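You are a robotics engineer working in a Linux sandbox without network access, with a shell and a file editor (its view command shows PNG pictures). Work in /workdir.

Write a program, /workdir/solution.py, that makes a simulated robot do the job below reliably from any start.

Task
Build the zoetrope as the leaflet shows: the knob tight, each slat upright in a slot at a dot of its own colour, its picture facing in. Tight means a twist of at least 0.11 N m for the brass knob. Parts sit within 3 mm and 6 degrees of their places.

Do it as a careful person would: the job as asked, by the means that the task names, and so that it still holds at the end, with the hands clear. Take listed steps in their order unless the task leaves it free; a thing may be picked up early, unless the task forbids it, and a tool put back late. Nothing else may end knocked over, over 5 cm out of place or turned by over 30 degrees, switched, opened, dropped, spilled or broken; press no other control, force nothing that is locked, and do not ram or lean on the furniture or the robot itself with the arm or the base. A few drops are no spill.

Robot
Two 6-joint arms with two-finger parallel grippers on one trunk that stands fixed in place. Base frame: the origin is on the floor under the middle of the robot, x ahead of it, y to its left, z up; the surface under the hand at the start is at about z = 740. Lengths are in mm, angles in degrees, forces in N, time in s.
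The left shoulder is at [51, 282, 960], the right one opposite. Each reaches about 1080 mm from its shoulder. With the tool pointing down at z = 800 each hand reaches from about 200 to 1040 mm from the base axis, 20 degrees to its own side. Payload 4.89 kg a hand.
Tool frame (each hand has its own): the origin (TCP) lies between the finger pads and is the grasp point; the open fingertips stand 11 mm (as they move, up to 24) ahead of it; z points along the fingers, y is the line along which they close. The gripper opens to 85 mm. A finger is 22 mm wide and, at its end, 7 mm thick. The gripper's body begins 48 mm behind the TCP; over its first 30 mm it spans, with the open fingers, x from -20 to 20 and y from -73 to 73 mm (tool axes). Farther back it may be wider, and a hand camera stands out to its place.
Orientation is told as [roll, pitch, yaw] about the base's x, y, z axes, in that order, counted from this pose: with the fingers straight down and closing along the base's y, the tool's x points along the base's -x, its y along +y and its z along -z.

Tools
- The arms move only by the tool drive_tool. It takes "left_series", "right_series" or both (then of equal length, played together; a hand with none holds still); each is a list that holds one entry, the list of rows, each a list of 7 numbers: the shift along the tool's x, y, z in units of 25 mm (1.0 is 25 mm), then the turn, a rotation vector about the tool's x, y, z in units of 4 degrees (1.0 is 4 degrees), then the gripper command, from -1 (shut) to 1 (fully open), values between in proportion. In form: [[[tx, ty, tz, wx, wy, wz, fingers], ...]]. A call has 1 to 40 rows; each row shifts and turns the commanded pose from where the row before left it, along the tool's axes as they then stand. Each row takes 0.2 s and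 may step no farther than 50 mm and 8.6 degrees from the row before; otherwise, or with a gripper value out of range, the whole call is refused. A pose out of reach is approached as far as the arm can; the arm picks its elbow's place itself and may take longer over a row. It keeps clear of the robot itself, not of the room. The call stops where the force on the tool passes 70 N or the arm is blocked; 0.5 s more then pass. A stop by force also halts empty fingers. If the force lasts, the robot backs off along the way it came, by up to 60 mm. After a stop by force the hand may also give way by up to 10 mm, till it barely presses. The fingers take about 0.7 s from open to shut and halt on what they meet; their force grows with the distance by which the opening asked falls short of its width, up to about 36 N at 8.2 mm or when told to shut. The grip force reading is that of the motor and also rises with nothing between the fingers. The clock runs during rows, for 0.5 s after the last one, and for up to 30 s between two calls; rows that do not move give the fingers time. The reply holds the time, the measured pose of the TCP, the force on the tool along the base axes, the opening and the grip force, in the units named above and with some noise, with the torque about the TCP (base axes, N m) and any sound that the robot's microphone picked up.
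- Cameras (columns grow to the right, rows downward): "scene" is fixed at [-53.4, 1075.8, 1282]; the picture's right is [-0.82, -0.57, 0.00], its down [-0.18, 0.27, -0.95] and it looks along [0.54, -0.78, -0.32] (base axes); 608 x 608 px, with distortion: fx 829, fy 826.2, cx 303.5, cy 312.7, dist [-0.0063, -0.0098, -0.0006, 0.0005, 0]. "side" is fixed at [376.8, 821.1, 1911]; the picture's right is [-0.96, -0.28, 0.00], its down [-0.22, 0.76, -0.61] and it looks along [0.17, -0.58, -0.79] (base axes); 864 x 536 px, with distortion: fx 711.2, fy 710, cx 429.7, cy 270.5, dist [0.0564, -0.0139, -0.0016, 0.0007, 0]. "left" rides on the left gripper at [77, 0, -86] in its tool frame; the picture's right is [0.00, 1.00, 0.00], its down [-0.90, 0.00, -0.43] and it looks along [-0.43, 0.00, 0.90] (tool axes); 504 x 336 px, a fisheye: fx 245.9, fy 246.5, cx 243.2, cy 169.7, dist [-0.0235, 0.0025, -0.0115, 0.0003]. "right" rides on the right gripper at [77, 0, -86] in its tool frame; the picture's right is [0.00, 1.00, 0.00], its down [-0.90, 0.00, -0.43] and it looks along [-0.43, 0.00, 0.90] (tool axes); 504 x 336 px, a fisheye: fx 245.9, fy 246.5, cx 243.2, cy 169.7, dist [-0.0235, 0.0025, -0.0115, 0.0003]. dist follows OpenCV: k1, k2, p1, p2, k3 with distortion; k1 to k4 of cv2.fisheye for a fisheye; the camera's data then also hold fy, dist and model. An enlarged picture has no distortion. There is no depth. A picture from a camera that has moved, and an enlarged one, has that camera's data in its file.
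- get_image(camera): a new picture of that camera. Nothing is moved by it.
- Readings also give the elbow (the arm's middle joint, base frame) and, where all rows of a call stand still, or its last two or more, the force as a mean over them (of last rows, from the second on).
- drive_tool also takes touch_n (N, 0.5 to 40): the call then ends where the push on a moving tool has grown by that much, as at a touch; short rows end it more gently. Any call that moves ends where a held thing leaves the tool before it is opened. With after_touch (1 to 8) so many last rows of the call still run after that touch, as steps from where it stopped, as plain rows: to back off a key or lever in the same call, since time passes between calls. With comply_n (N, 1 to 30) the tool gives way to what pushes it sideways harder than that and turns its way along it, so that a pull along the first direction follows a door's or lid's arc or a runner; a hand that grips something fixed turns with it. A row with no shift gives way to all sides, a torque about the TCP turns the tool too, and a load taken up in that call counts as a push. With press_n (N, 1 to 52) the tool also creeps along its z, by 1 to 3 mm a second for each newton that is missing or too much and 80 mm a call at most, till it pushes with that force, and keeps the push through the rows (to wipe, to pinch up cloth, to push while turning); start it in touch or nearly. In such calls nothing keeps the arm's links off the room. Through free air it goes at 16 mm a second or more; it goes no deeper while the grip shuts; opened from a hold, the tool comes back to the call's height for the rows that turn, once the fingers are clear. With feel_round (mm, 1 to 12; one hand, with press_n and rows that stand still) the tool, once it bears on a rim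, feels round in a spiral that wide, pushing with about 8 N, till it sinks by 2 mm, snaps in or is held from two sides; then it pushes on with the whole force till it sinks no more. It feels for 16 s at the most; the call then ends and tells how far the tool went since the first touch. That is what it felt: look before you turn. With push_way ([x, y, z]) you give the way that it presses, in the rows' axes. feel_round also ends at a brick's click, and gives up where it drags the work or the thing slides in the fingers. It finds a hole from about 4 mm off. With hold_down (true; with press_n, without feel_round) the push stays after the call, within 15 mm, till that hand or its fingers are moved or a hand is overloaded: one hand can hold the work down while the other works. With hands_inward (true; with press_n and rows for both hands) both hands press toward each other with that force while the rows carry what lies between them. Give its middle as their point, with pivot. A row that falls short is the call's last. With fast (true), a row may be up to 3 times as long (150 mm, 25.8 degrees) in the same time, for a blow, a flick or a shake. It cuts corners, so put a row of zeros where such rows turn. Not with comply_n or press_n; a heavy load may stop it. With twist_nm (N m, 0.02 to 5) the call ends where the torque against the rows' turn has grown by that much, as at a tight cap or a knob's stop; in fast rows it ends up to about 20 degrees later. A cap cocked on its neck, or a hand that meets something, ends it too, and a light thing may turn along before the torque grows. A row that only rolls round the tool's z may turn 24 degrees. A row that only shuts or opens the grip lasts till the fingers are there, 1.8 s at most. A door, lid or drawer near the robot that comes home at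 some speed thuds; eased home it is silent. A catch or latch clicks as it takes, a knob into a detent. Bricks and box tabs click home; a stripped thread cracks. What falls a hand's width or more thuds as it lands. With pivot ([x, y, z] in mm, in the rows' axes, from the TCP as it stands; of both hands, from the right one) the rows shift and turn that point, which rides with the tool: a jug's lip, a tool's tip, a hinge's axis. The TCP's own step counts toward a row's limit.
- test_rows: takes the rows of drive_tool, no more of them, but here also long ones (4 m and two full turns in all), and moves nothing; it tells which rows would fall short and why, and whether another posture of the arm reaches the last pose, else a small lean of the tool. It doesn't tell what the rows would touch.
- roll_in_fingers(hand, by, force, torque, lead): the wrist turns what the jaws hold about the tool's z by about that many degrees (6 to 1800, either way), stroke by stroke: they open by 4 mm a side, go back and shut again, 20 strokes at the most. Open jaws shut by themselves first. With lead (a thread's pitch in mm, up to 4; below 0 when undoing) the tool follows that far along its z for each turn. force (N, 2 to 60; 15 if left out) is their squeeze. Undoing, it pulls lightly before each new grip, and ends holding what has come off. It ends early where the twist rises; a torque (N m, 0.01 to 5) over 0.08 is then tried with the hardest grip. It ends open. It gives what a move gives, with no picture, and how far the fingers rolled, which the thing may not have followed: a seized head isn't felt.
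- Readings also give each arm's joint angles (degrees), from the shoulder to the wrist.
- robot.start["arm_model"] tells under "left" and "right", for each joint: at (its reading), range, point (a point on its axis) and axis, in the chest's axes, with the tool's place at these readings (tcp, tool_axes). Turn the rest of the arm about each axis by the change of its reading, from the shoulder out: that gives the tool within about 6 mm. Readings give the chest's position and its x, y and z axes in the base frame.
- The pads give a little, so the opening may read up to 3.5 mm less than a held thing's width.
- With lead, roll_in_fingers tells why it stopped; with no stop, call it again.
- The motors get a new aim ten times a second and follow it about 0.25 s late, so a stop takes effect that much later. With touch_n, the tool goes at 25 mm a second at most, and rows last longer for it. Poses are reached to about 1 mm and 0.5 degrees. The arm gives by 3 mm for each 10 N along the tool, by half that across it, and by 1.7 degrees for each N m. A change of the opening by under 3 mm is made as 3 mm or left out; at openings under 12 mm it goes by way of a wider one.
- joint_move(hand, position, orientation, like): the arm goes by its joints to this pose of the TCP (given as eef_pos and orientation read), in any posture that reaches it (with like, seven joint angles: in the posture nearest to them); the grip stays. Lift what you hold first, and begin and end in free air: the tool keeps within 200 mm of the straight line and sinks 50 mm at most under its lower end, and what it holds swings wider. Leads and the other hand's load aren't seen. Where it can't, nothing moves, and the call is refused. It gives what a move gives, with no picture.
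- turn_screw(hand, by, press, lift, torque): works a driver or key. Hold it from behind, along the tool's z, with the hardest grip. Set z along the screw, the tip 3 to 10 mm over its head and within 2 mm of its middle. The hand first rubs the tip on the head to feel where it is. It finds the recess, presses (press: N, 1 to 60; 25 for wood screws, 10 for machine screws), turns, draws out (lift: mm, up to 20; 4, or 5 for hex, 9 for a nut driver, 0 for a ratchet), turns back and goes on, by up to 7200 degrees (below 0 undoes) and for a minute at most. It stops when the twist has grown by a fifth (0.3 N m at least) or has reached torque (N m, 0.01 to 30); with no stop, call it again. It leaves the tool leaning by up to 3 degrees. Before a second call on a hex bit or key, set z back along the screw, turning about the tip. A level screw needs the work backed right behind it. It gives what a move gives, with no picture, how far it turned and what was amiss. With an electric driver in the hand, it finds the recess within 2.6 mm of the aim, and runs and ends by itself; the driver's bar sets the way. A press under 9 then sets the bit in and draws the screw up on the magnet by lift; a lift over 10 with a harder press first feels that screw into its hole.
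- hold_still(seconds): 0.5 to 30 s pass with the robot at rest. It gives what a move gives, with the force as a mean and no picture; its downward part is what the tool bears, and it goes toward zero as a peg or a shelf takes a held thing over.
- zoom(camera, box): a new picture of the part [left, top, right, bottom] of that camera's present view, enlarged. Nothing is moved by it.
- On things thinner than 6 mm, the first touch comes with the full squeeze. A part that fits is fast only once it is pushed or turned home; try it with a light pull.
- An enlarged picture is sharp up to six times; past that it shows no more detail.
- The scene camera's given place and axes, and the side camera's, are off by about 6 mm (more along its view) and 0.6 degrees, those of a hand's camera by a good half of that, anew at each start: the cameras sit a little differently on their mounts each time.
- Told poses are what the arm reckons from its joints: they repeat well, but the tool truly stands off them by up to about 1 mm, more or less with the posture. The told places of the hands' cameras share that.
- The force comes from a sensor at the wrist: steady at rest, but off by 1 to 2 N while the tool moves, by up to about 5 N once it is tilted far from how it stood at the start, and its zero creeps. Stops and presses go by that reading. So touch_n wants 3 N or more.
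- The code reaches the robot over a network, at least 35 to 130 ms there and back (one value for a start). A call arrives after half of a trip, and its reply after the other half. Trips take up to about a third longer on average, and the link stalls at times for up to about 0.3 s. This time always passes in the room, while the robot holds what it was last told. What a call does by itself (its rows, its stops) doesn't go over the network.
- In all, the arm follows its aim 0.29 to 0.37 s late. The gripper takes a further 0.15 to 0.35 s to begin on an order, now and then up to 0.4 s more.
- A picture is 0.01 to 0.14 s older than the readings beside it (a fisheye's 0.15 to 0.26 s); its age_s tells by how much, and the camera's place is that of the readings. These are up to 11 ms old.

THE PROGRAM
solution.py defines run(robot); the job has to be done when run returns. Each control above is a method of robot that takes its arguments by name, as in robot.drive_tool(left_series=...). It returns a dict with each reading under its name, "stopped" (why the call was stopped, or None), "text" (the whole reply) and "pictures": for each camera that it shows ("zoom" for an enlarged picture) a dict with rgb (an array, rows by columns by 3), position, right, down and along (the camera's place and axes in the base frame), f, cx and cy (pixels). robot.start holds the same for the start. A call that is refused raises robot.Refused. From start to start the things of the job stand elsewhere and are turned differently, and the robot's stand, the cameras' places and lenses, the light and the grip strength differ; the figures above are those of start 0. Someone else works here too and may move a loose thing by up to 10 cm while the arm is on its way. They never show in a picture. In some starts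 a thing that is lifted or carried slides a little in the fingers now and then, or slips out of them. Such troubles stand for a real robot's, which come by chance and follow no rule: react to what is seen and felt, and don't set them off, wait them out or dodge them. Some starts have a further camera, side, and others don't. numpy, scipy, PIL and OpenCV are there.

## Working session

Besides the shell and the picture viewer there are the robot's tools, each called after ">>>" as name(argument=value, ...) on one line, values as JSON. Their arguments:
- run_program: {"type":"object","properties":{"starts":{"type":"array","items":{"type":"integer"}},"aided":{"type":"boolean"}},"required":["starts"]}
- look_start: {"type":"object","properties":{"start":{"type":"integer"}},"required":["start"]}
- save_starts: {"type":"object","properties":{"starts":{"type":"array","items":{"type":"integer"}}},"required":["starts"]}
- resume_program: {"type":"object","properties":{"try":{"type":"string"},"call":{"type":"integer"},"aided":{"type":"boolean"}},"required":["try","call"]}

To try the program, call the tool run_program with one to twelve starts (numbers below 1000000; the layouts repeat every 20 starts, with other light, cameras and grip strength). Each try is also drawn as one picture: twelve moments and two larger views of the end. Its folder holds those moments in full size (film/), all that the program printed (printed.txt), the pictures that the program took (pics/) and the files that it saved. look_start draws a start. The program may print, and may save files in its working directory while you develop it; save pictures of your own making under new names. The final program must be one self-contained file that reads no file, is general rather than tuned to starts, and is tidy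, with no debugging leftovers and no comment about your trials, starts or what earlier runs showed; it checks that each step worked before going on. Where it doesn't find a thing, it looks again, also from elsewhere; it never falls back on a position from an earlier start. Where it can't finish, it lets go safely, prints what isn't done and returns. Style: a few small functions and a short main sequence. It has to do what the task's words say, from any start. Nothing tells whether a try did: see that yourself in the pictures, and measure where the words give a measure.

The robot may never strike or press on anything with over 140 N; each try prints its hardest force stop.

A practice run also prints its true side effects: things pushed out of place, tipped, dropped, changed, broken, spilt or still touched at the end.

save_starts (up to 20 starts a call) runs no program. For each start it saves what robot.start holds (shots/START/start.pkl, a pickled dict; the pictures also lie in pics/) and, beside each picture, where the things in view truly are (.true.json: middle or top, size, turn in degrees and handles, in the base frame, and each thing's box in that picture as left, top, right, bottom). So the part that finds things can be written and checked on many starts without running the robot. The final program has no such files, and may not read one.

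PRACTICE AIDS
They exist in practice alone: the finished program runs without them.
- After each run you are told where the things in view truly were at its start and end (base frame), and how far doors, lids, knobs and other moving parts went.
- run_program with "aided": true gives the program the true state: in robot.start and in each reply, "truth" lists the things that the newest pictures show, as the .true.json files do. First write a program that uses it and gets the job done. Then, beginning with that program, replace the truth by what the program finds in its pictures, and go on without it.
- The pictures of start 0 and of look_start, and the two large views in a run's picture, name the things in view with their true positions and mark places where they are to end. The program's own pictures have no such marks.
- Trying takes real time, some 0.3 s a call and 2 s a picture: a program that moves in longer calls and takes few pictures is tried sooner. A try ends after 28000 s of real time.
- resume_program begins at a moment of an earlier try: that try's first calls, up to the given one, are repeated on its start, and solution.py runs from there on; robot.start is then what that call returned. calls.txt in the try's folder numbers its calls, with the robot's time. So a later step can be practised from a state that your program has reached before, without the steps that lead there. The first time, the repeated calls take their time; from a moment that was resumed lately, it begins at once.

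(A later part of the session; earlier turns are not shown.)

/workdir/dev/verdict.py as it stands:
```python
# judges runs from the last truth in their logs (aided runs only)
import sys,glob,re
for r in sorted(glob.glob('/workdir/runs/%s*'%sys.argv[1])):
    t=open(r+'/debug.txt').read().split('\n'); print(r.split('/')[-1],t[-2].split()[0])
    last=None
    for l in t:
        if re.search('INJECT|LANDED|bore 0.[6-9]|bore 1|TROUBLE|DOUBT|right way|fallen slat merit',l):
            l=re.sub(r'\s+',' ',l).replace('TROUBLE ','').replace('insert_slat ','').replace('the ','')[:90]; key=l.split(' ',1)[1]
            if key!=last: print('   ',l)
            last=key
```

>>> run_program(starts=[44,52,54,57,58,71,75,76,39,40,33,26], aided=true)

```text
start 44: the program ran to its end; ended at 2293 s after 1160 calls; force stops 0; side effects: none; picture: runs/024_start44/film.png
truly, at the start (base frame, mm): brass collar middle [381.0, -48.0, 758.0], turned 112.0 degrees; ball bearing middle [475.0, 100.0, 760.0], turned -90.0 degrees; ball bearing middle [475.0, 162.0, 760.0], turned -90.0 degrees; thick nylon washer middle [475.0, 222.0, 760.0], turned -90.0 degrees; black drum disc middle [665.0, -398.0, 772.0], turned 60.0 degrees; red slat middle [705.0, 111.0, 788.0], turned -90.0 degrees; orange slat middle [475.0, -262.0, 788.0], turned -90.0 degrees; yellow slat middle [615.0, 177.0, 788.0], turned -90.0 degrees; green slat middle [475.0, -460.0, 788.0], turned -90.0 degrees; blue slat middle [705.0, 243.0, 788.0], turned -90.0 degrees; purple slat middle [615.0, 45.0, 788.0], turned -90.0 degrees; red slat middle [475.0, -328.0, 788.0], turned -90.0 degrees; orange slat middle [615.0, 243.0, 788.0], turned -90.0 degrees; yellow slat middle [705.0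, 177.0, 788.0], turned -90.0 degrees; green slat middle [615.0, 111.0, 788.0], turned -90.0 degrees; blue slat middle [705.0, 45.0, 788.0], turned -90.0 degrees
truly, at the end (base frame, mm): brass collar middle [589.0, -109.0, 784.0], turned 96.0 degrees; ball bearing middle [590.0, -110.0, 828.0], turned -91.0 degrees; ball bearing middle [590.0, -110.0, 797.0], turned -105.0 degrees; thick nylon washer middle [590.0, -110.0, 837.0], turned -106.0 degrees; black drum disc middle [590.0, -109.0, 812.0], turned 90.0 degrees; red slat middle [512.0, -109.0, 841.0], turned 90.0 degrees; orange slat middle [475.0, -262.0, 788.0], turned -90.0 degrees; yellow slat middle [629.0, -178.0, 840.0], turned -150.0 degrees; green slat middle [589.0, -189.0, 840.0], turned 180.0 degrees; blue slat middle [550.0, -178.0, 840.0], turned 150.0 degrees; purple slat middle [522.0, -148.0, 841.0], turned 120.0 degrees; red slat middle [668.0, -111.0, 841.0], turned -90.0 degrees; orange slat middle [659.0, -150.0, 840.0], turned -120.0 degrees; yellow slat middle [705.0, 177.0, 788.0], turned -90.0 degrees; green slat middle [588.0, -355.0, 750.0], turned 90.0 degrees; blue slat middle [456.0, -135.0, 750.0], turned -21.0 degrees
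Checking whether it fell on to the spindle: the bearing slipped out of the fingers
Checking whether it fell on to the spindle: the knob slipped out of the fingers
Not done: stopped on purpose with 7 of 7 filled

start 52: the program ran to its end; ended at 2507 s after 1175 calls; force stops 0; side effects: none; picture: runs/024_start52/film.png
truly, at the start (base frame, mm): brass collar middle [837.0, 138.0, 758.0], turned 166.0 degrees; ball bearing middle [675.0, 250.0, 760.0], turned -90.0 degrees; ball bearing middle [675.0, 312.0, 760.0], turned -90.0 degrees; thick nylon washer middle [675.0, 372.0, 760.0], turned -90.0 degrees; black drum disc middle [912.0, -248.0, 771.0], turned -1.0 degrees; red slat middle [905.0, 261.0, 788.0], turned -90.0 degrees; orange slat middle [675.0, -112.0, 788.0], turned -90.0 degrees; yellow slat middle [815.0, 327.0, 788.0], turned -90.0 degrees; green slat middle [675.0, -310.0, 788.0], turned -90.0 degrees; blue slat middle [905.0, 393.0, 788.0], turned -90.0 degrees; purple slat middle [815.0, 195.0, 788.0], turned -90.0 degrees; red slat middle [675.0, -178.0, 788.0], turned -90.0 degrees; orange slat middle [815.0, 393.0, 788.0], turned -90.0 degrees; yellow slat middle [905.0, 327.0, 788.0], turned -90.0 degrees; green slat middle [815.0, 261.0, 788.0], turned -90.0 degrees; blue slat middle [905.0, 195.0, 788.0], turned -90.0 degrees
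truly, at the end (base frame, mm): brass collar middle [790.0, 40.0, 784.0], turned -106.0 degrees; ball bearing middle [790.0, 40.0, 797.0], turned -103.0 degrees; ball bearing middle [790.0, 40.0, 828.0], turned -59.0 degrees; thick nylon washer middle [790.0, 40.0, 837.0], turned 165.0 degrees; black drum disc middle [790.0, 40.0, 812.0], turned -61.0 degrees; red slat middle [858.0, 79.0, 841.0], turned -61.0 degrees; orange slat middle [868.0, 39.0, 842.0], turned -91.0 degrees; yellow slat middle [855.0, 2.0, 842.0], turned -121.0 degrees; green slat middle [633.0, -23.0, 750.0], turned 116.0 degrees; blue slat middle [905.0, 393.0, 788.0], turned -90.0 degrees; purple slat middle [750.0, -27.0, 841.0], turned 149.0 degrees; red slat middle [722.0, 2.0, 841.0], turned 119.0 degrees; orange slat middle [710.0, 42.0, 840.0], turned 89.0 degrees; yellow slat middle [721.0, 81.0, 840.0], turned 59.0 degrees; green slat middle [828.0, -28.0, 842.0], turned -151.0 degrees; blue slat middle [789.0, -36.0, 842.0], turned 179.0 degrees
Checking whether it fell on to the spindle: the bearing slipped out of the fingers
Checking whether it fell on to the spindle: the washer slipped out of the fingers
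Checking whether it fell on to the spindle: the knob slipped out of the fingers
Not done: the knob is not screwed down tight; stopped on purpose with 9 of 9 filled

start 54: the program ran to its end; ended at 2415 s after 1167 calls; force stops 0; side effects: none; picture: runs/024_start54/film.png
truly, at the start (base frame, mm): brass collar middle [554.0, 343.0, 758.0], turned -178.0 degrees; ball bearing middle [525.0, 150.0, 760.0], turned -90.0 degrees; ball bearing middle [525.0, 212.0, 760.0], turned -90.0 degrees; thick nylon washer middle [525.0, 272.0, 760.0], turned -90.0 degrees; black drum disc middle [690.0, -340.0, 772.0], turned 165.0 degrees; red slat middle [755.0, 161.0, 788.0], turned -90.0 degrees; orange slat middle [525.0, -212.0, 788.0], turned -90.0 degrees; yellow slat middle [665.0, 227.0, 788.0], turned -90.0 degrees; green slat middle [525.0, -410.0, 788.0], turned -90.0 degrees; blue slat middle [755.0, 293.0, 788.0], turned -90.0 degrees; purple slat middle [665.0, 95.0, 788.0], turned -90.0 degrees; red slat middle [525.0, -278.0, 788.0], turned -90.0 degrees; orange slat middle [665.0, 293.0, 788.0], turned -90.0 degrees; yellow slat middle [755.0, 227.0, 788.0], turned -90.0 degrees; green slat middle [665.0, 161.0, 788.0], turned -90.0 degrees; blue slat middle [755.0, 95.0, 788.0], turned -90.0 degrees
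truly, at the end (base frame, mm): brass collar middle [640.0, -60.0, 784.0], turned -140.0 degrees; ball bearing middle [640.0, -60.0, 828.0], turned -106.0 degrees; ball bearing middle [640.0, -60.0, 797.0], turned -106.0 degrees; thick nylon washer middle [640.0, -60.0, 837.0], turned -124.0 degrees; black drum disc middle [640.0, -60.0, 812.0], turned 178.0 degrees; red slat middle [642.0, 18.0, 841.0], turned -2.0 degrees; orange slat middle [681.0, 6.0, 841.0], turned -32.0 degrees; yellow slat middle [709.0, -23.0, 841.0], turned -62.0 degrees; green slat middle [525.0, -410.0, 788.0], turned -90.0 degrees; blue slat middle [755.0, 293.0, 788.0], turned -90.0 degrees; purple slat middle [677.0, -129.0, 841.0], turned -152.0 degrees; red slat middle [638.0, -138.0, 841.0], turned 178.0 degrees; orange slat middle [599.0, -126.0, 841.0], turned 148.0 degrees; yellow slat middle [755.0, 227.0, 788.0], turned -90.0 degrees; green slat middle [718.0, -62.0, 841.0], turned -92.0 degrees; blue slat middle [707.0, -101.0, 841.0], turned -122.0 degrees
Checking whether it fell on to the spindle: the collar slipped out of the fingers
Checking whether it fell on to the spindle: the knob slipped out of the fingers
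Checking whether it fell on to the spindle: the knob slipped out of the fingers
Not done: stopped on purpose with 8 of 8 filled

start 57: the program ran to its end; ended at 2938 s after 1420 calls; force stops 0; side effects: none; picture: runs/024_start57/film.png
truly, at the start (base frame, mm): brass collar middle [753.0, 247.0, 758.0], turned -109.0 degrees; ball bearing middle [575.0, 250.0, 760.0], turned -90.0 degrees; ball bearing middle [575.0, 312.0, 760.0], turned -90.0 degrees; thick nylon washer middle [575.0, 372.0, 760.0], turned -90.0 degrees; black drum disc middle [794.0, -149.0, 771.0], turned 103.0 degrees; red slat middle [805.0, 261.0, 788.0], turned -90.0 degrees; orange slat middle [575.0, -112.0, 788.0], turned -90.0 degrees; yellow slat middle [715.0, 327.0, 788.0], turned -90.0 degrees; green slat middle [575.0, -310.0, 788.0], turned -90.0 degrees; blue slat middle [805.0, 393.0, 788.0], turned -90.0 degrees; purple slat middle [715.0, 195.0, 788.0], turned -90.0 degrees; red slat middle [575.0, -178.0, 788.0], turned -90.0 degrees; orange slat middle [715.0, 393.0, 788.0], turned -90.0 degrees; yellow slat middle [805.0, 327.0, 788.0], turned -90.0 degrees; green slat middle [715.0, 261.0, 788.0], turned -90.0 degrees; blue slat middle [805.0, 195.0, 788.0], turned -90.0 degrees
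truly, at the end (base frame, mm): brass collar middle [690.0, 40.0, 784.0], turned 121.0 degrees; ball bearing middle [690.0, 40.0, 828.0], turned 9.0 degrees; ball bearing middle [690.0, 40.0, 797.0], turned -103.0 degrees; thick nylon washer middle [690.0, 40.0, 837.0], turned -148.0 degrees; black drum disc middle [690.0, 40.0, 812.0], turned 75.0 degrees; red slat middle [616.0, 61.0, 841.0], turned 75.0 degrees; orange slat middle [575.0, -112.0, 788.0], turned -90.0 degrees; yellow slat middle [682.0, 171.0, 788.0], turned 80.0 degrees; green slat middle [711.0, 117.0, 840.0], turned -15.0 degrees; blue slat middle [747.0, 96.0, 840.0], turned -45.0 degrees; purple slat middle [715.0, 195.0, 788.0], turned -90.0 degrees; red slat middle [575.0, -178.0, 788.0], turned -90.0 degrees; orange slat middle [636.0, 96.0, 841.0], turned 45.0 degrees; yellow slat middle [670.0, 116.0, 840.0], turned 15.0 degrees; green slat middle [643.0, 357.0, 788.0], turned 90.0 degrees; blue slat middle [642.0, 285.0, 788.0], turned 90.0 degrees
Checking whether it fell on to the spindle: the collar slipped out of the fingers
Checking whether it fell on to the spindle: the bearing slipped out of the fingers
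Checking whether it fell on to the spindle: the washer slipped out of the fingers
Checking whether it fell on to the spindle: the knob slipped out of the fingers
Not done: stopped on purpose with 6 of 6 filled

start 58: the program ran to its end; ended at 723 s after 365 calls; force stops 0; side effects: none; picture: runs/024_start58/film.png
truly, at the start (base frame, mm): brass collar middle [763.0, 189.0, 758.0], turned 63.0 degrees; ball bearing middle [575.0, 200.0, 760.0], turned -90.0 degrees; ball bearing middle [575.0, 262.0, 760.0], turned -90.0 degrees; thick nylon washer middle [575.0, 322.0, 760.0], turned -90.0 degrees; black drum disc middle [728.0, -333.0, 770.0], turned -21.0 degrees; red slat middle [805.0, 211.0, 788.0], turned -90.0 degrees; orange slat middle [575.0, -162.0, 788.0], turned -90.0 degrees; yellow slat middle [715.0, 277.0, 788.0], turned -90.0 degrees; green slat middle [575.0, -360.0, 788.0], turned -90.0 degrees; blue slat middle [805.0, 343.0, 788.0], turned -90.0 degrees; purple slat middle [715.0, 145.0, 788.0], turned -90.0 degrees; red slat middle [575.0, -228.0, 788.0], turned -90.0 degrees; orange slat middle [715.0, 343.0, 788.0], turned -90.0 degrees; yellow slat middle [805.0, 277.0, 788.0], turned -90.0 degrees; green slat middle [715.0, 211.0, 788.0], turned -90.0 degrees; blue slat middle [805.0, 145.0, 788.0], turned -90.0 degrees
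truly, at the end (base frame, mm): brass collar middle [517.0, 201.0, 759.0], turned -50.0 degrees; ball bearing middle [575.0, 200.0, 760.0], turned -90.0 degrees; ball bearing middle [575.0, 262.0, 760.0], turned -90.0 degrees; thick nylon washer middle [575.0, 322.0, 760.0], turned -90.0 degrees; black drum disc middle [728.0, -333.0, 770.0], turned -21.0 degrees; red slat middle [805.0, 211.0, 788.0], turned -90.0 degrees; orange slat middle [575.0, -162.0, 788.0], turned -90.0 degrees; yellow slat middle [715.0, 277.0, 788.0], turned -90.0 degrees; green slat middle [575.0, -360.0, 788.0], turned -90.0 degrees; blue slat middle [805.0, 343.0, 788.0], turned -90.0 degrees; purple slat middle [718.0, 145.0, 788.0], turned -90.0 degrees; red slat middle [575.0, -228.0, 788.0], turned -90.0 degrees; orange slat middle [715.0, 343.0, 788.0], turned -90.0 degrees; yellow slat middle [805.0, 277.0, 788.0], turned -90.0 degrees; green slat middle [715.0, 211.0, 788.0], turned -90.0 degrees; blue slat middle [805.0, 145.0, 788.0], turned -90.0 degrees
Checking whether it fell on to the spindle: the collar slipped out of the fingers
Checking whether it fell on to the spindle: the collar slipped out of the fingers
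Not done: the collar is not where it was seen, so the later steps were left out

start 71: the program ran to its end; ended at 2164 s after 1103 calls; force stops 0; side effects: none; picture: runs/024_start71/film.png
truly, at the start (base frame, mm): brass collar middle [764.0, 275.0, 758.0], turned 172.0 degrees; ball bearing middle [575.0, 200.0, 760.0], turned -90.0 degrees; ball bearing middle [575.0, 262.0, 760.0], turned -90.0 degrees; thick nylon washer middle [575.0, 322.0, 760.0], turned -90.0 degrees; black drum disc middle [780.0, -289.0, 772.0], turned -22.0 degrees; red slat middle [805.0, 211.0, 788.0], turned -90.0 degrees; orange slat middle [575.0, -162.0, 788.0], turned -90.0 degrees; yellow slat middle [715.0, 277.0, 788.0], turned -90.0 degrees; green slat middle [575.0, -360.0, 788.0], turned -90.0 degrees; blue slat middle [805.0, 343.0, 788.0], turned -90.0 degrees; purple slat middle [715.0, 145.0, 788.0], turned -90.0 degrees; red slat middle [575.0, -228.0, 788.0], turned -90.0 degrees; orange slat middle [715.0, 343.0, 788.0], turned -90.0 degrees; yellow slat middle [805.0, 277.0, 788.0], turned -90.0 degrees; green slat middle [715.0, 211.0, 788.0], turned -90.0 degrees; blue slat middle [805.0, 145.0, 788.0], turned -90.0 degrees
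truly, at the end (base frame, mm): brass collar middle [690.0, -10.0, 784.0], turned 3.0 degrees; ball bearing middle [690.0, -10.0, 797.0], turned -105.0 degrees; ball bearing middle [690.0, -10.0, 828.0], turned 172.0 degrees; thick nylon washer middle [690.0, -10.0, 837.0], turned -118.0 degrees; black drum disc middle [690.0, -10.0, 812.0], turned 14.0 degrees; red slat middle [671.0, 66.0, 841.0], turned 15.0 degrees; orange slat middle [575.0, -162.0, 788.0], turned -90.0 degrees; yellow slat middle [746.0, 45.0, 841.0], turned -46.0 degrees; green slat middle [765.0, 9.0, 841.0], turned -76.0 degrees; blue slat middle [765.0, -30.0, 841.0], turned -106.0 degrees; purple slat middle [744.0, -65.0, 841.0], turned -136.0 degrees; red slat middle [575.0, -228.0, 788.0], turned -90.0 degrees; orange slat middle [711.0, 65.0, 841.0], turned -15.0 degrees; yellow slat middle [805.0, 277.0, 788.0], turned -90.0 degrees; green slat middle [823.0, 43.0, 750.0], turned 56.0 degrees; blue slat middle [805.0, 145.0, 788.0], turned -90.0 degrees
Checking whether it fell on to the spindle: the collar slipped out of the fingers
Checking whether it fell on to the spindle: the bearing slipped out of the fingers
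Checking whether it fell on to the spindle: the washer slipped out of the fingers
Checking whether it fell on to the spindle: the knob slipped out of the fingers
Not done: stopped on purpose with 6 of 6 filled

start 75: the program ran to its end; ended at 500 s after 277 calls; force stops 0; side effects: none; picture: runs/024_start75/film.png
truly, at the start (base frame, mm): brass collar middle [791.0, 330.0, 758.0], turned -91.0 degrees; ball bearing middle [525.0, 250.0, 760.0], turned -90.0 degrees; ball bearing middle [525.0, 312.0, 760.0], turned -90.0 degrees; thick nylon washer middle [525.0, 372.0, 760.0], turned -90.0 degrees; black drum disc middle [684.0, -304.0, 769.0], turned -117.0 degrees; red slat middle [755.0, 261.0, 788.0], turned -90.0 degrees; orange slat middle [525.0, -112.0, 788.0], turned -90.0 degrees; yellow slat middle [665.0, 327.0, 788.0], turned -90.0 degrees; green slat middle [525.0, -310.0, 788.0], turned -90.0 degrees; blue slat middle [755.0, 393.0, 788.0], turned -90.0 degrees; purple slat middle [665.0, 195.0, 788.0], turned -90.0 degrees; red slat middle [525.0, -178.0, 788.0], turned -90.0 degrees; orange slat middle [665.0, 393.0, 788.0], turned -90.0 degrees; yellow slat middle [755.0, 327.0, 788.0], turned -90.0 degrees; green slat middle [665.0, 261.0, 788.0], turned -90.0 degrees; blue slat middle [755.0, 195.0, 788.0], turned -90.0 degrees
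truly, at the end (base frame, mm): brass collar middle [670.0, 360.0, 759.0], turned 177.0 degrees; ball bearing middle [525.0, 250.0, 760.0], turned -90.0 degrees; ball bearing middle [525.0, 312.0, 760.0], turned -90.0 degrees; thick nylon washer middle [525.0, 372.0, 760.0], turned -90.0 degrees; black drum disc middle [684.0, -304.0, 769.0], turned -117.0 degrees; red slat middle [755.0, 262.0, 788.0], turned -90.0 degrees; orange slat middle [525.0, -112.0, 788.0], turned -90.0 degrees; yellow slat middle [665.0, 327.0, 788.0], turned -90.0 degrees; green slat middle [525.0, -310.0, 788.0], turned -90.0 degrees; blue slat middle [755.0, 393.0, 788.0], turned -90.0 degrees; purple slat middle [665.0, 195.0, 788.0], turned -90.0 degrees; red slat middle [525.0, -178.0, 788.0], turned -90.0 degrees; orange slat middle [665.0, 393.0, 788.0], turned -90.0 degrees; yellow slat middle [755.0, 327.0, 788.0], turned -90.0 degrees; green slat middle [665.0, 261.0, 788.0], turned -90.0 degrees; blue slat middle [755.0, 195.0, 788.0], turned -90.0 degrees
Checking whether it fell on to the spindle: the collar slipped out of the fingers
Not done: the left hand has no way to take the collar, so the later steps were left out

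start 76: the program ran to its end; ended at 2632 s after 1350 calls; force stops 0; side effects: none; picture: runs/024_start76/film.png
truly, at the start (base frame, mm): brass collar middle [507.0, 157.0, 750.0], turned 86.0 degrees; ball bearing middle [625.0, 100.0, 760.0], turned -90.0 degrees; ball bearing middle [625.0, 162.0, 760.0], turned -90.0 degrees; thick nylon washer middle [625.0, 222.0, 760.0], turned -90.0 degrees; black drum disc middle [777.0, -411.0, 772.0], turned 157.0 degrees; red slat middle [855.0, 111.0, 788.0], turned -90.0 degrees; orange slat middle [625.0, -262.0, 788.0], turned -90.0 degrees; yellow slat middle [765.0, 177.0, 788.0], turned -90.0 degrees; green slat middle [625.0, -460.0, 788.0], turned -90.0 degrees; blue slat middle [855.0, 243.0, 788.0], turned -90.0 degrees; purple slat middle [765.0, 45.0, 788.0], turned -90.0 degrees; red slat middle [625.0, -328.0, 788.0], turned -90.0 degrees; orange slat middle [765.0, 243.0, 788.0], turned -90.0 degrees; yellow slat middle [855.0, 177.0, 788.0], turned -90.0 degrees; green slat middle [765.0, 111.0, 788.0], turned -90.0 degrees; blue slat middle [855.0, 45.0, 788.0], turned -90.0 degrees
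truly, at the end (base frame, mm): brass collar middle [740.0, -110.0, 784.0], turned 179.0 degrees; ball bearing middle [740.0, -110.0, 797.0], turned -106.0 degrees; ball bearing middle [740.0, -110.0, 828.0], turned -110.0 degrees; thick nylon washer middle [740.0, -110.0, 837.0], turned -83.0 degrees; black drum disc middle [740.0, -110.0, 812.0], turned -54.0 degrees; red slat middle [677.0, -155.0, 842.0], turned 126.0 degrees; orange slat middle [663.0, -118.0, 841.0], turned 96.0 degrees; yellow slat middle [765.0, 177.0, 788.0], turned -90.0 degrees; green slat middle [694.0, -45.0, 840.0], turned 36.0 degrees; blue slat middle [855.0, 243.0, 788.0], turned -90.0 degrees; purple slat middle [773.0, -37.0, 840.0], turned -24.0 degrees; red slat middle [702.0, -95.0, 803.0], turned -15.0 degrees; orange slat middle [765.0, 243.0, 788.0], turned -90.0 degrees; yellow slat middle [669.0, -78.0, 841.0], turned 66.0 degrees; green slat middle [765.0, 111.0, 788.0], turned -90.0 degrees; blue slat middle [732.0, -31.0, 840.0], turned 6.0 degrees
Checking whether it fell on to the spindle: the collar slipped out of the fingers
Checking whether it fell on to the spindle: the washer slipped out of the fingers
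Checking whether it fell on to the spindle: the knob slipped out of the fingers
Not done: gave up at slot 6

start 39: the program ran to its end; ended at 2125 s after 1031 calls; force stops 0; side effects: none; picture: runs/024_start39/film.png
truly, at the start (base frame, mm): brass collar middle [586.0, 94.0, 758.0], turned -59.0 degrees; ball bearing middle [625.0, 250.0, 760.0], turned -90.0 degrees; ball bearing middle [625.0, 312.0, 760.0], turned -90.0 degrees; thick nylon washer middle [625.0, 372.0, 760.0], turned -90.0 degrees; black drum disc middle [823.0, -280.0, 771.0], turned -168.0 degrees; red slat middle [855.0, 261.0, 788.0], turned -90.0 degrees; orange slat middle [625.0, -112.0, 788.0], turned -90.0 degrees; yellow slat middle [765.0, 327.0, 788.0], turned -90.0 degrees; green slat middle [625.0, -310.0, 788.0], turned -90.0 degrees; blue slat middle [855.0, 393.0, 788.0], turned -90.0 degrees; purple slat middle [765.0, 195.0, 788.0], turned -90.0 degrees; red slat middle [625.0, -178.0, 788.0], turned -90.0 degrees; orange slat middle [765.0, 393.0, 788.0], turned -90.0 degrees; yellow slat middle [855.0, 327.0, 788.0], turned -90.0 degrees; green slat middle [765.0, 261.0, 788.0], turned -90.0 degrees; blue slat middle [855.0, 195.0, 788.0], turned -90.0 degrees
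truly, at the end (base frame, mm): brass collar middle [740.0, 40.0, 784.0], turned -50.0 degrees; ball bearing middle [740.0, 40.0, 797.0], turned -104.0 degrees; ball bearing middle [740.0, 40.0, 828.0], turned -104.0 degrees; thick nylon washer middle [740.0, 40.0, 837.0], turned -117.0 degrees; black drum disc middle [740.0, 40.0, 812.0], turned -150.0 degrees; red slat middle [779.0, -29.0, 840.0], turned -150.0 degrees; orange slat middle [742.0, 120.0, 841.0], turned 0.0 degrees; yellow slat middle [781.0, 109.0, 841.0], turned -30.0 degrees; green slat middle [625.0, -310.0, 788.0], turned -90.0 degrees; blue slat middle [855.0, 393.0, 788.0], turned -90.0 degrees; purple slat middle [765.0, 195.0, 788.0], turned -90.0 degrees; red slat middle [703.0, 107.0, 842.0], turned 30.0 degrees; orange slat middle [765.0, 393.0, 788.0], turned -90.0 degrees; yellow slat middle [812.0, 170.0, 750.0], turned -34.0 degrees; green slat middle [810.0, 79.0, 840.0], turned -60.0 degrees; blue slat middle [820.0, 39.0, 840.0], turned -90.0 degrees
Checking whether it fell on to the spindle: the bearing slipped out of the fingers
Checking whether it fell on to the spindle: the washer slipped out of the fingers
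Checking whether it fell on to the spindle: the knob slipped out of the fingers
Not done: stopped on purpose with 7 of 7 filled

start 40: the program ran to its end; ended at 1230 s after 624 calls; force stops 0; side effects: none; picture: runs/024_start40/film.png
truly, at the start (base frame, mm): brass collar middle [506.0, 126.0, 758.0], turned 78.0 degrees; ball bearing middle [525.0, 250.0, 760.0], turned -90.0 degrees; ball bearing middle [525.0, 312.0, 760.0], turned -90.0 degrees; thick nylon washer middle [525.0, 372.0, 760.0], turned -90.0 degrees; black drum disc middle [695.0, -251.0, 772.0], turned 38.0 degrees; red slat middle [755.0, 261.0, 788.0], turned -90.0 degrees; orange slat middle [525.0, -112.0, 788.0], turned -90.0 degrees; yellow slat middle [665.0, 327.0, 788.0], turned -90.0 degrees; green slat middle [525.0, -310.0, 788.0], turned -90.0 degrees; blue slat middle [755.0, 393.0, 788.0], turned -90.0 degrees; purple slat middle [665.0, 195.0, 788.0], turned -90.0 degrees; red slat middle [525.0, -178.0, 788.0], turned -90.0 degrees; orange slat middle [665.0, 393.0, 788.0], turned -90.0 degrees; yellow slat middle [755.0, 327.0, 788.0], turned -90.0 degrees; green slat middle [665.0, 261.0, 788.0], turned -90.0 degrees; blue slat middle [755.0, 195.0, 788.0], turned -90.0 degrees
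truly, at the end (base frame, mm): brass collar middle [641.0, 41.0, 784.0], turned 83.0 degrees; ball bearing middle [641.0, 41.0, 827.0], turned -105.0 degrees; ball bearing middle [641.0, 41.0, 797.0], turned -100.0 degrees; thick nylon washer middle [641.0, 41.0, 836.0], turned -165.0 degrees; black drum disc middle [641.0, 41.0, 812.0], turned 60.0 degrees; red slat middle [756.0, 262.0, 788.0], turned -90.0 degrees; orange slat middle [527.0, -111.0, 788.0], turned -90.0 degrees; yellow slat middle [666.0, 328.0, 788.0], turned -90.0 degrees; green slat middle [525.0, -309.0, 788.0], turned -90.0 degrees; blue slat middle [757.0, 394.0, 788.0], turned -90.0 degrees; purple slat middle [668.0, 196.0, 788.0], turned -90.0 degrees; red slat middle [527.0, -177.0, 788.0], turned -90.0 degrees; orange slat middle [667.0, 394.0, 788.0], turned -90.0 degrees; yellow slat middle [756.0, 328.0, 788.0], turned -90.0 degrees; green slat middle [666.0, 262.0, 788.0], turned -90.0 degrees; blue slat middle [756.0, 196.0, 788.0], turned -90.0 degrees
Checking whether it fell on to the spindle: the washer slipped out of the fingers
Checking whether it fell on to the spindle: the knob slipped out of the fingers
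Not done: the fingers missed the knob, so the later steps were left out

start 33: the program ran to its end; ended at 2757 s after 1425 calls; force stops 0; side effects: none; picture: runs/024_start33/film.png
truly, at the start (base frame, mm): brass collar middle [734.0, 115.0, 758.0], turned 82.0 degrees; ball bearing middle [475.0, 150.0, 760.0], turned -90.0 degrees; ball bearing middle [475.0, 212.0, 760.0], turned -90.0 degrees; thick nylon washer middle [475.0, 272.0, 760.0], turned -90.0 degrees; black drum disc middle [673.0, -298.0, 772.0], turned -12.0 degrees; red slat middle [705.0, 161.0, 788.0], turned -90.0 degrees; orange slat middle [475.0, -212.0, 788.0], turned -90.0 degrees; yellow slat middle [615.0, 227.0, 788.0], turned -90.0 degrees; green slat middle [475.0, -410.0, 788.0], turned -90.0 degrees; blue slat middle [705.0, 293.0, 788.0], turned -90.0 degrees; purple slat middle [615.0, 95.0, 788.0], turned -90.0 degrees; red slat middle [475.0, -278.0, 788.0], turned -90.0 degrees; orange slat middle [615.0, 293.0, 788.0], turned -90.0 degrees; yellow slat middle [705.0, 227.0, 788.0], turned -90.0 degrees; green slat middle [615.0, 161.0, 788.0], turned -90.0 degrees; blue slat middle [705.0, 95.0, 788.0], turned -90.0 degrees
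truly, at the end (base frame, mm): brass collar middle [588.0, -60.0, 784.0], turned 15.0 degrees; ball bearing middle [588.0, -60.0, 828.0], turned -96.0 degrees; ball bearing middle [588.0, -60.0, 797.0], turned -106.0 degrees; thick nylon washer middle [588.0, -60.0, 837.0], turned -126.0 degrees; black drum disc middle [588.0, -60.0, 812.0], turned -2.0 degrees; red slat middle [591.0, 16.0, 841.0], turned -2.0 degrees; orange slat middle [473.0, -212.0, 788.0], turned -90.0 degrees; yellow slat middle [659.0, -22.0, 840.0], turned -62.0 degrees; green slat middle [668.0, -63.0, 839.0], turned -92.0 degrees; blue slat middle [656.0, -103.0, 839.0], turned -122.0 degrees; purple slat middle [653.0, -98.0, 839.0], turned -122.0 degrees; red slat middle [471.0, -278.0, 788.0], turned -90.0 degrees; orange slat middle [630.0, 7.0, 840.0], turned -32.0 degrees; yellow slat middle [511.0, -379.0, 757.0], turned 96.0 degrees; green slat middle [584.0, -308.0, 750.0], turned 90.0 degrees; blue slat middle [704.0, 95.0, 788.0], turned -90.0 degrees
Checking whether it fell on to the spindle: the collar slipped out of the fingers
Checking whether it fell on to the spindle: the bearing slipped out of the fingers
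Checking whether it fell on to the spindle: the washer slipped out of the fingers
Checking whether it fell on to the spindle: the knob slipped out of the fingers
Not done: stopped on purpose with 6 of 6 filled

start 26: the program ran to its end; ended at 2297 s after 1051 calls; force stops 0; side effects: none; picture: runs/024_start26/film.png
truly, at the start (base frame, mm): brass collar middle [828.0, 33.0, 758.0], turned 104.0 degrees; ball bearing middle [575.0, 200.0, 760.0], turned -90.0 degrees; ball bearing middle [575.0, 262.0, 760.0], turned -90.0 degrees; thick nylon washer middle [575.0, 322.0, 760.0], turned -90.0 degrees; black drum disc middle [721.0, -372.0, 768.0], turned 67.0 degrees; red slat middle [805.0, 211.0, 788.0], turned -90.0 degrees; orange slat middle [575.0, -162.0, 788.0], turned -90.0 degrees; yellow slat middle [715.0, 277.0, 788.0], turned -90.0 degrees; green slat middle [575.0, -360.0, 788.0], turned -90.0 degrees; blue slat middle [805.0, 343.0, 788.0], turned -90.0 degrees; purple slat middle [715.0, 145.0, 788.0], turned -90.0 degrees; red slat middle [575.0, -228.0, 788.0], turned -90.0 degrees; orange slat middle [715.0, 343.0, 788.0], turned -90.0 degrees; yellow slat middle [805.0, 277.0, 788.0], turned -90.0 degrees; green slat middle [715.0, 211.0, 788.0], turned -90.0 degrees; blue slat middle [805.0, 145.0, 788.0], turned -90.0 degrees
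truly, at the end (base frame, mm): brass collar middle [690.0, -11.0, 784.0], turned 151.0 degrees; ball bearing middle [689.0, -11.0, 828.0], turned -106.0 degrees; ball bearing middle [690.0, -10.0, 797.0], turned -120.0 degrees; thick nylon washer middle [689.0, -10.0, 837.0], turned -122.0 degrees; black drum disc middle [690.0, -10.0, 812.0], turned 105.0 degrees; red slat middle [765.0, 9.0, 841.0], turned -75.0 degrees; orange slat middle [767.0, -32.0, 841.0], turned -105.0 degrees; yellow slat middle [715.0, 277.0, 788.0], turned -90.0 degrees; green slat middle [709.0, -84.0, 841.0], turned -165.0 degrees; blue slat middle [669.0, -86.0, 841.0], turned 165.0 degrees; purple slat middle [634.0, -65.0, 841.0], turned 135.0 degrees; red slat middle [575.0, -228.0, 788.0], turned -90.0 degrees; orange slat middle [715.0, 343.0, 788.0], turned -90.0 degrees; yellow slat middle [745.0, -66.0, 841.0], turned -135.0 degrees; green slat middle [715.0, 211.0, 788.0], turned -90.0 degrees; blue slat middle [805.0, 145.0, 788.0], turned -90.0 degrees
Checking whether it fell on to the spindle: the collar slipped out of the fingers
Checking whether it fell on to the spindle: the washer slipped out of the fingers
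Checking whether it fell on to the spindle: the knob slipped out of the fingers
Checking whether it fell on to the spindle: the knob slipped out of the fingers
Not done: the knob is not screwed down tight; stopped on purpose with 6 of 6 filled
```

```bash
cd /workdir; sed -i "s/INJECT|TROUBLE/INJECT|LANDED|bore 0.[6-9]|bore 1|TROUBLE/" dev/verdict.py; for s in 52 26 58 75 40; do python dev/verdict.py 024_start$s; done
```

```text
024_start52 2506.6
    319.1 INJECT drop bearing [673.7 313.8 974.6] lean 0 filled 0
    319.1 LANDED [([675.0, 250.0, 760.0], 0), ([679.0, 299.0, 761.0], 33)]
    344.7 thread bearing is not on spindle
    673.6 INJECT drop washer [747.8 165.1 975.3] lean 0 filled 0
    673.6 LANDED [([747.0, 166.0, 753.0], 0)]
    696.6 thread washer is not on spindle
    875.5 INJECT drop knob [651. 206.3 974.3] lean 64 filled 0
    875.5 LANDED []
    897.8 set_knob knob is not on spindle
    1702.4 INJECT drop green slat [ 7.194e+02 -2.000e-01 9.744e+02] lean 0 filled 3
    1702.4 LANDED [([633.0, -23.0, 750.0], 90), ([815.0, 261.0, 788.0], 0)]
    1796.3 green slat slipped out of fingers
    2174.5 INJECT drop yellow slat [841.5 185.6 975.8] lean 0 filled 8
    2174.5 LANDED [([768.0, -35.0, 842.0], 1), ([888.0, 208.0, 760.0], 77)]
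    2273.9 yellow slat slipped out of fingers
    2290.7 yellow slat is not where it was seen
    2318.8 take yellow fallen slat merit 2.3 of 100
    2421.0 right way round 0.02731511 0.5818068 52.5 192.0
    2421.0 take yellow fallen slat merit 1.5 of 2
024_start26 2296.6
    232.8 INJECT drop collar [725.3 84.9 973.8] lean 29 filled 0
    232.8 LANDED [([684.0, 95.0, 759.0], 90)]
    257.0 thread collar is not on spindle
    779.7 INJECT drop washer [573.7 322.2 974.8] lean 0 filled 0
    779.7 LANDED [([574.0, 323.0, 760.0], 0)]
    802.2 thread washer is not on spindle
    975.6 INJECT drop knob [645.3 173.4 974.7] lean 40 filled 0
    975.6 LANDED []
    996.9 set_knob knob is not on spindle
    1891.5 INJECT drop green slat [ 649.6 -208.6 974.7] lean 0 filled 3
    1891.5 LANDED [([650.0, -208.0, 788.0], 0), ([715.0, 211.0, 788.0], 0)]
    1964.6 green slat slipped out of fingers
    2134.5 INJECT drop purple slat [ 619.6 -124. 975.1] lean 0 filled 5
    2134.5 LANDED [([715.0, 145.0, 788.0], 0)]
    2216.4 purple slat slipped out of fingers
024_start58 722.6
    231.1 INJECT drop collar [748. 149.9 974.9] lean 30 filled 0
    231.1 LANDED [([744.0, 157.0, 758.0], 0)]
    254.8 thread collar is not on spindle
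    429.3 thread collar is not where it was seen
    675.5 thread collar slipped out of fingers
    693.0 thread collar is not where it was seen
024_start75 499.6
    239.5 INJECT drop collar [753.3 257.6 974.2] lean 47 filled 0
    239.5 LANDED [([670.0, 360.0, 759.0], 90)]
    264.3 thread collar is not on spindle
    356.1 thread left hand has no way to take collar
024_start40 1229.8
    512.9 INJECT drop washer [523.7 371.6 975.6] lean 0 filled 0
    512.9 LANDED [([512.0, 403.0, 753.0], 180)]
    534.6 thread washer is not on spindle
    703.4 INJECT drop knob [625.9 312.8 973.5] lean 48 filled 0
    703.4 LANDED []
    725.4 set_knob knob is not on spindle
    854.4 set_knob knob is not where it was seen
    913.9 set_knob knob slipped out of fingers
    934.5 set_knob knob is not where it was seen
    977.8 set_knob fingers missed knob
    1031.7 set_knob knob is not where it was seen
    1182.3 set_knob left hand has no way to take knob
    1224.6 set_knob fingers missed knob
```

```bash
cd /workdir; for s in 52 26 44; do echo == $s; grep -v '   \. \|   pic' runs/024_start$s/debug.txt | grep -v '^     ' | grep -i 'knob\|rolled\|twists\|felt top\|bore' | cut -c1-170 | tail -24; done
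```

```text
== 52
998.8 bore 0.38
998.8 take knob merit 6.4 of 22
1028.0 sunk knob (0.0, 0.0, 0) -6.17 of 9 moved [-0.05 -0.28]
1036.4 sunk knob (-2.2, 0.0, 0) -4.87 of 9 moved [-0.12 -0.35]
1044.8 sunk knob (0.0, -2.2, 0) -6.37 of 9 moved [0.82 0.05]
1053.1 sunk knob (0.0, 2.2, 0) -6.27 of 9 moved [ 0.78 -0.1 ]
1061.4 sunk knob (2.2, 0.0, 0) -6.27 of 9 moved [ 0.63 -0.61]
1069.9 sunk knob (-2.2, -2.2, 0) -4.57 of 9 moved [ 0.05 -0.02]
1078.5 sunk knob (-2.2, 2.2, 0) -5.07 of 9 moved [ 0.   -0.07]
1087.0 sunk knob (2.2, -2.2, 0) -5.77 of 9 moved [ 0.6  -0.18]
1095.5 sunk knob (2.2, 2.2, 0) -5.77 of 9 moved [ 0.86 -0.43]
1104.3 sunk knob (-4.4, 0.0, 0) -3.07 of 9 moved [-0.2  -0.02]
1126.8 rolled 150.0 15.6 the grip shut on nothing
1160.1 rolled 321.0 8.5 it turns too hard, or the strokes slip, at about 0.12 N m
1191.4 rolled 472.0 7.5 it turns too hard, or the strokes slip, at about 0.13 N m
1222.5 rolled 623.0 7.4 it turns too hard, or the strokes slip, at about 0.13 N m
1255.1 rolled 774.0 6.9 it turns too hard, or the strokes slip, at about 0.12 N m
1287.2 rolled 929.0 6.3 it turns too hard, or the strokes slip, at about 0.14 N m
1319.6 rolled 1080.0 5.5 it turns too hard, or the strokes slip, at about 0.13 N m
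1335.1 twists 0.01 [0.09 0.08 0.07 0.08 0.07 0.07 0.06 0.06]
1351.6 twists 0.02 [ 0.05  0.04  0.05  0.01  0.04  0.02 -0.03  0.04]
1368.1 twists 0.02 [0.05 0.07 0.07 0.08 0.08 0.1  0.08 0.09]
1384.4 twists 0.02 [0.07 0.06 0.07 0.06 0.06 0.04 0.03 0.04]
1397.8 felt top -5.64 False
== 26
1152.3 bore 0.21
1152.3 take knob merit 6.5 of 22
1180.5 sunk knob (0.0, 0.0, 0) -4.21 of 9 moved [-0.63  0.53]
1188.8 sunk knob (-2.2, 0.0, 0) -4.21 of 9 moved [ 0.27 -0.07]
1196.9 sunk knob (0.0, -2.2, 0) -4.11 of 9 moved [0.57 0.13]
1205.0 sunk knob (0.0, 2.2, 0) -4.01 of 9 moved [-0.33 -0.58]
1213.0 sunk knob (2.2, 0.0, 0) -4.01 of 9 moved [0.36 0.23]
1221.3 sunk knob (-2.2, -2.2, 0) -2.61 of 9 moved [-0.73  0.23]
1229.6 sunk knob (-2.2, 2.2, 0) -3.71 of 9 moved [-0.33  0.02]
1237.8 sunk knob (2.2, -2.2, 0) -4.01 of 9 moved [ 0.46 -0.36]
1245.9 sunk knob (2.2, 2.2, 0) -4.21 of 9 moved [-0.24 -0.47]
1254.4 sunk knob (-4.4, 0.0, 0) -0.91 of 9 moved [-0.82 -0.77]
1277.0 rolled 150.0 13.45 the grip shut on nothing
1344.0 rolled 676.0 7.75 it turns too hard, or the strokes slip, at about 0.11 N m
1393.0 rolled 1276.0 6.75 
1461.5 rolled 1802.0 3.95 it turns too hard, or the strokes slip, at about 0.12 N m
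1515.9 rolled 2179.0 2.45 it turns too hard, or the strokes slip, at about 0.10 N m
1549.4 rolled 2402.0 1.75 it turns too hard, or the strokes slip, at about 0.09 N m
1582.4 rolled 2562.0 0.35 it turns too hard, or the strokes slip, at about 0.12 N m
1597.1 twists 0.01 [0.06 0.07 0.05 0.05 0.04 0.06 0.04 0.01]
1613.5 twists 0.0 [0.04 0.03 0.04 0.04 0.07 0.08 0.08 0.1 ]
1629.9 twists 0.01 [0.1  0.11 0.1  0.09 0.09 0.05 0.08 0.08]
1647.0 twists 0.01 [ 0.08  0.07  0.06  0.06 -0.02  0.02  0.03  0.04]
1660.5 felt top -6.29 False
== 44
342.7 felt top -0.34 True
408.4 felt top -7.64 False
468.6 felt top 45.66 True
544.3 felt top -0.38 True
665.6 felt top 14.86 True
730.5 felt top -0.74 True
739.8 confirm knob [537.75  66.31 760.79] 0.98 
748.8 measure knob [538.44  66.51 759.44] tilt 0.0 0.8
752.2 bore 0.21
752.2 take knob merit 6.5 of 22
773.3 INJECT drop knob [537.1  66.8 973.4] lean 50 filled 0
792.9 felt top -5.14 False
794.6 TROUBLE set_knob the knob is not on the spindle
878.1 confirm knob [578.14 108.88 760.74] 0.96 
887.2 measure knob [579.04 108.71 759.25] tilt 0.0 0.83
890.6 bore 0.18
890.6 take knob merit 6.2 of 2
918.6 sunk knob (0.0, 0.0, 0) 3.84 of 9 moved [0.13 0.19]
961.1 rolled 600.0 6.0 
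1006.2 rolled 1200.0 4.0 
1051.9 rolled 1800.0 2.8 
1093.2 rolled 2152.0 1.3 the twist at the wrist rose to the torque asked for
1106.8 twists -0.01 [0.15 0.11 0.04 0.05 0.14 0.17 0.15 0.17]
1118.3 felt top -0.24 True
```

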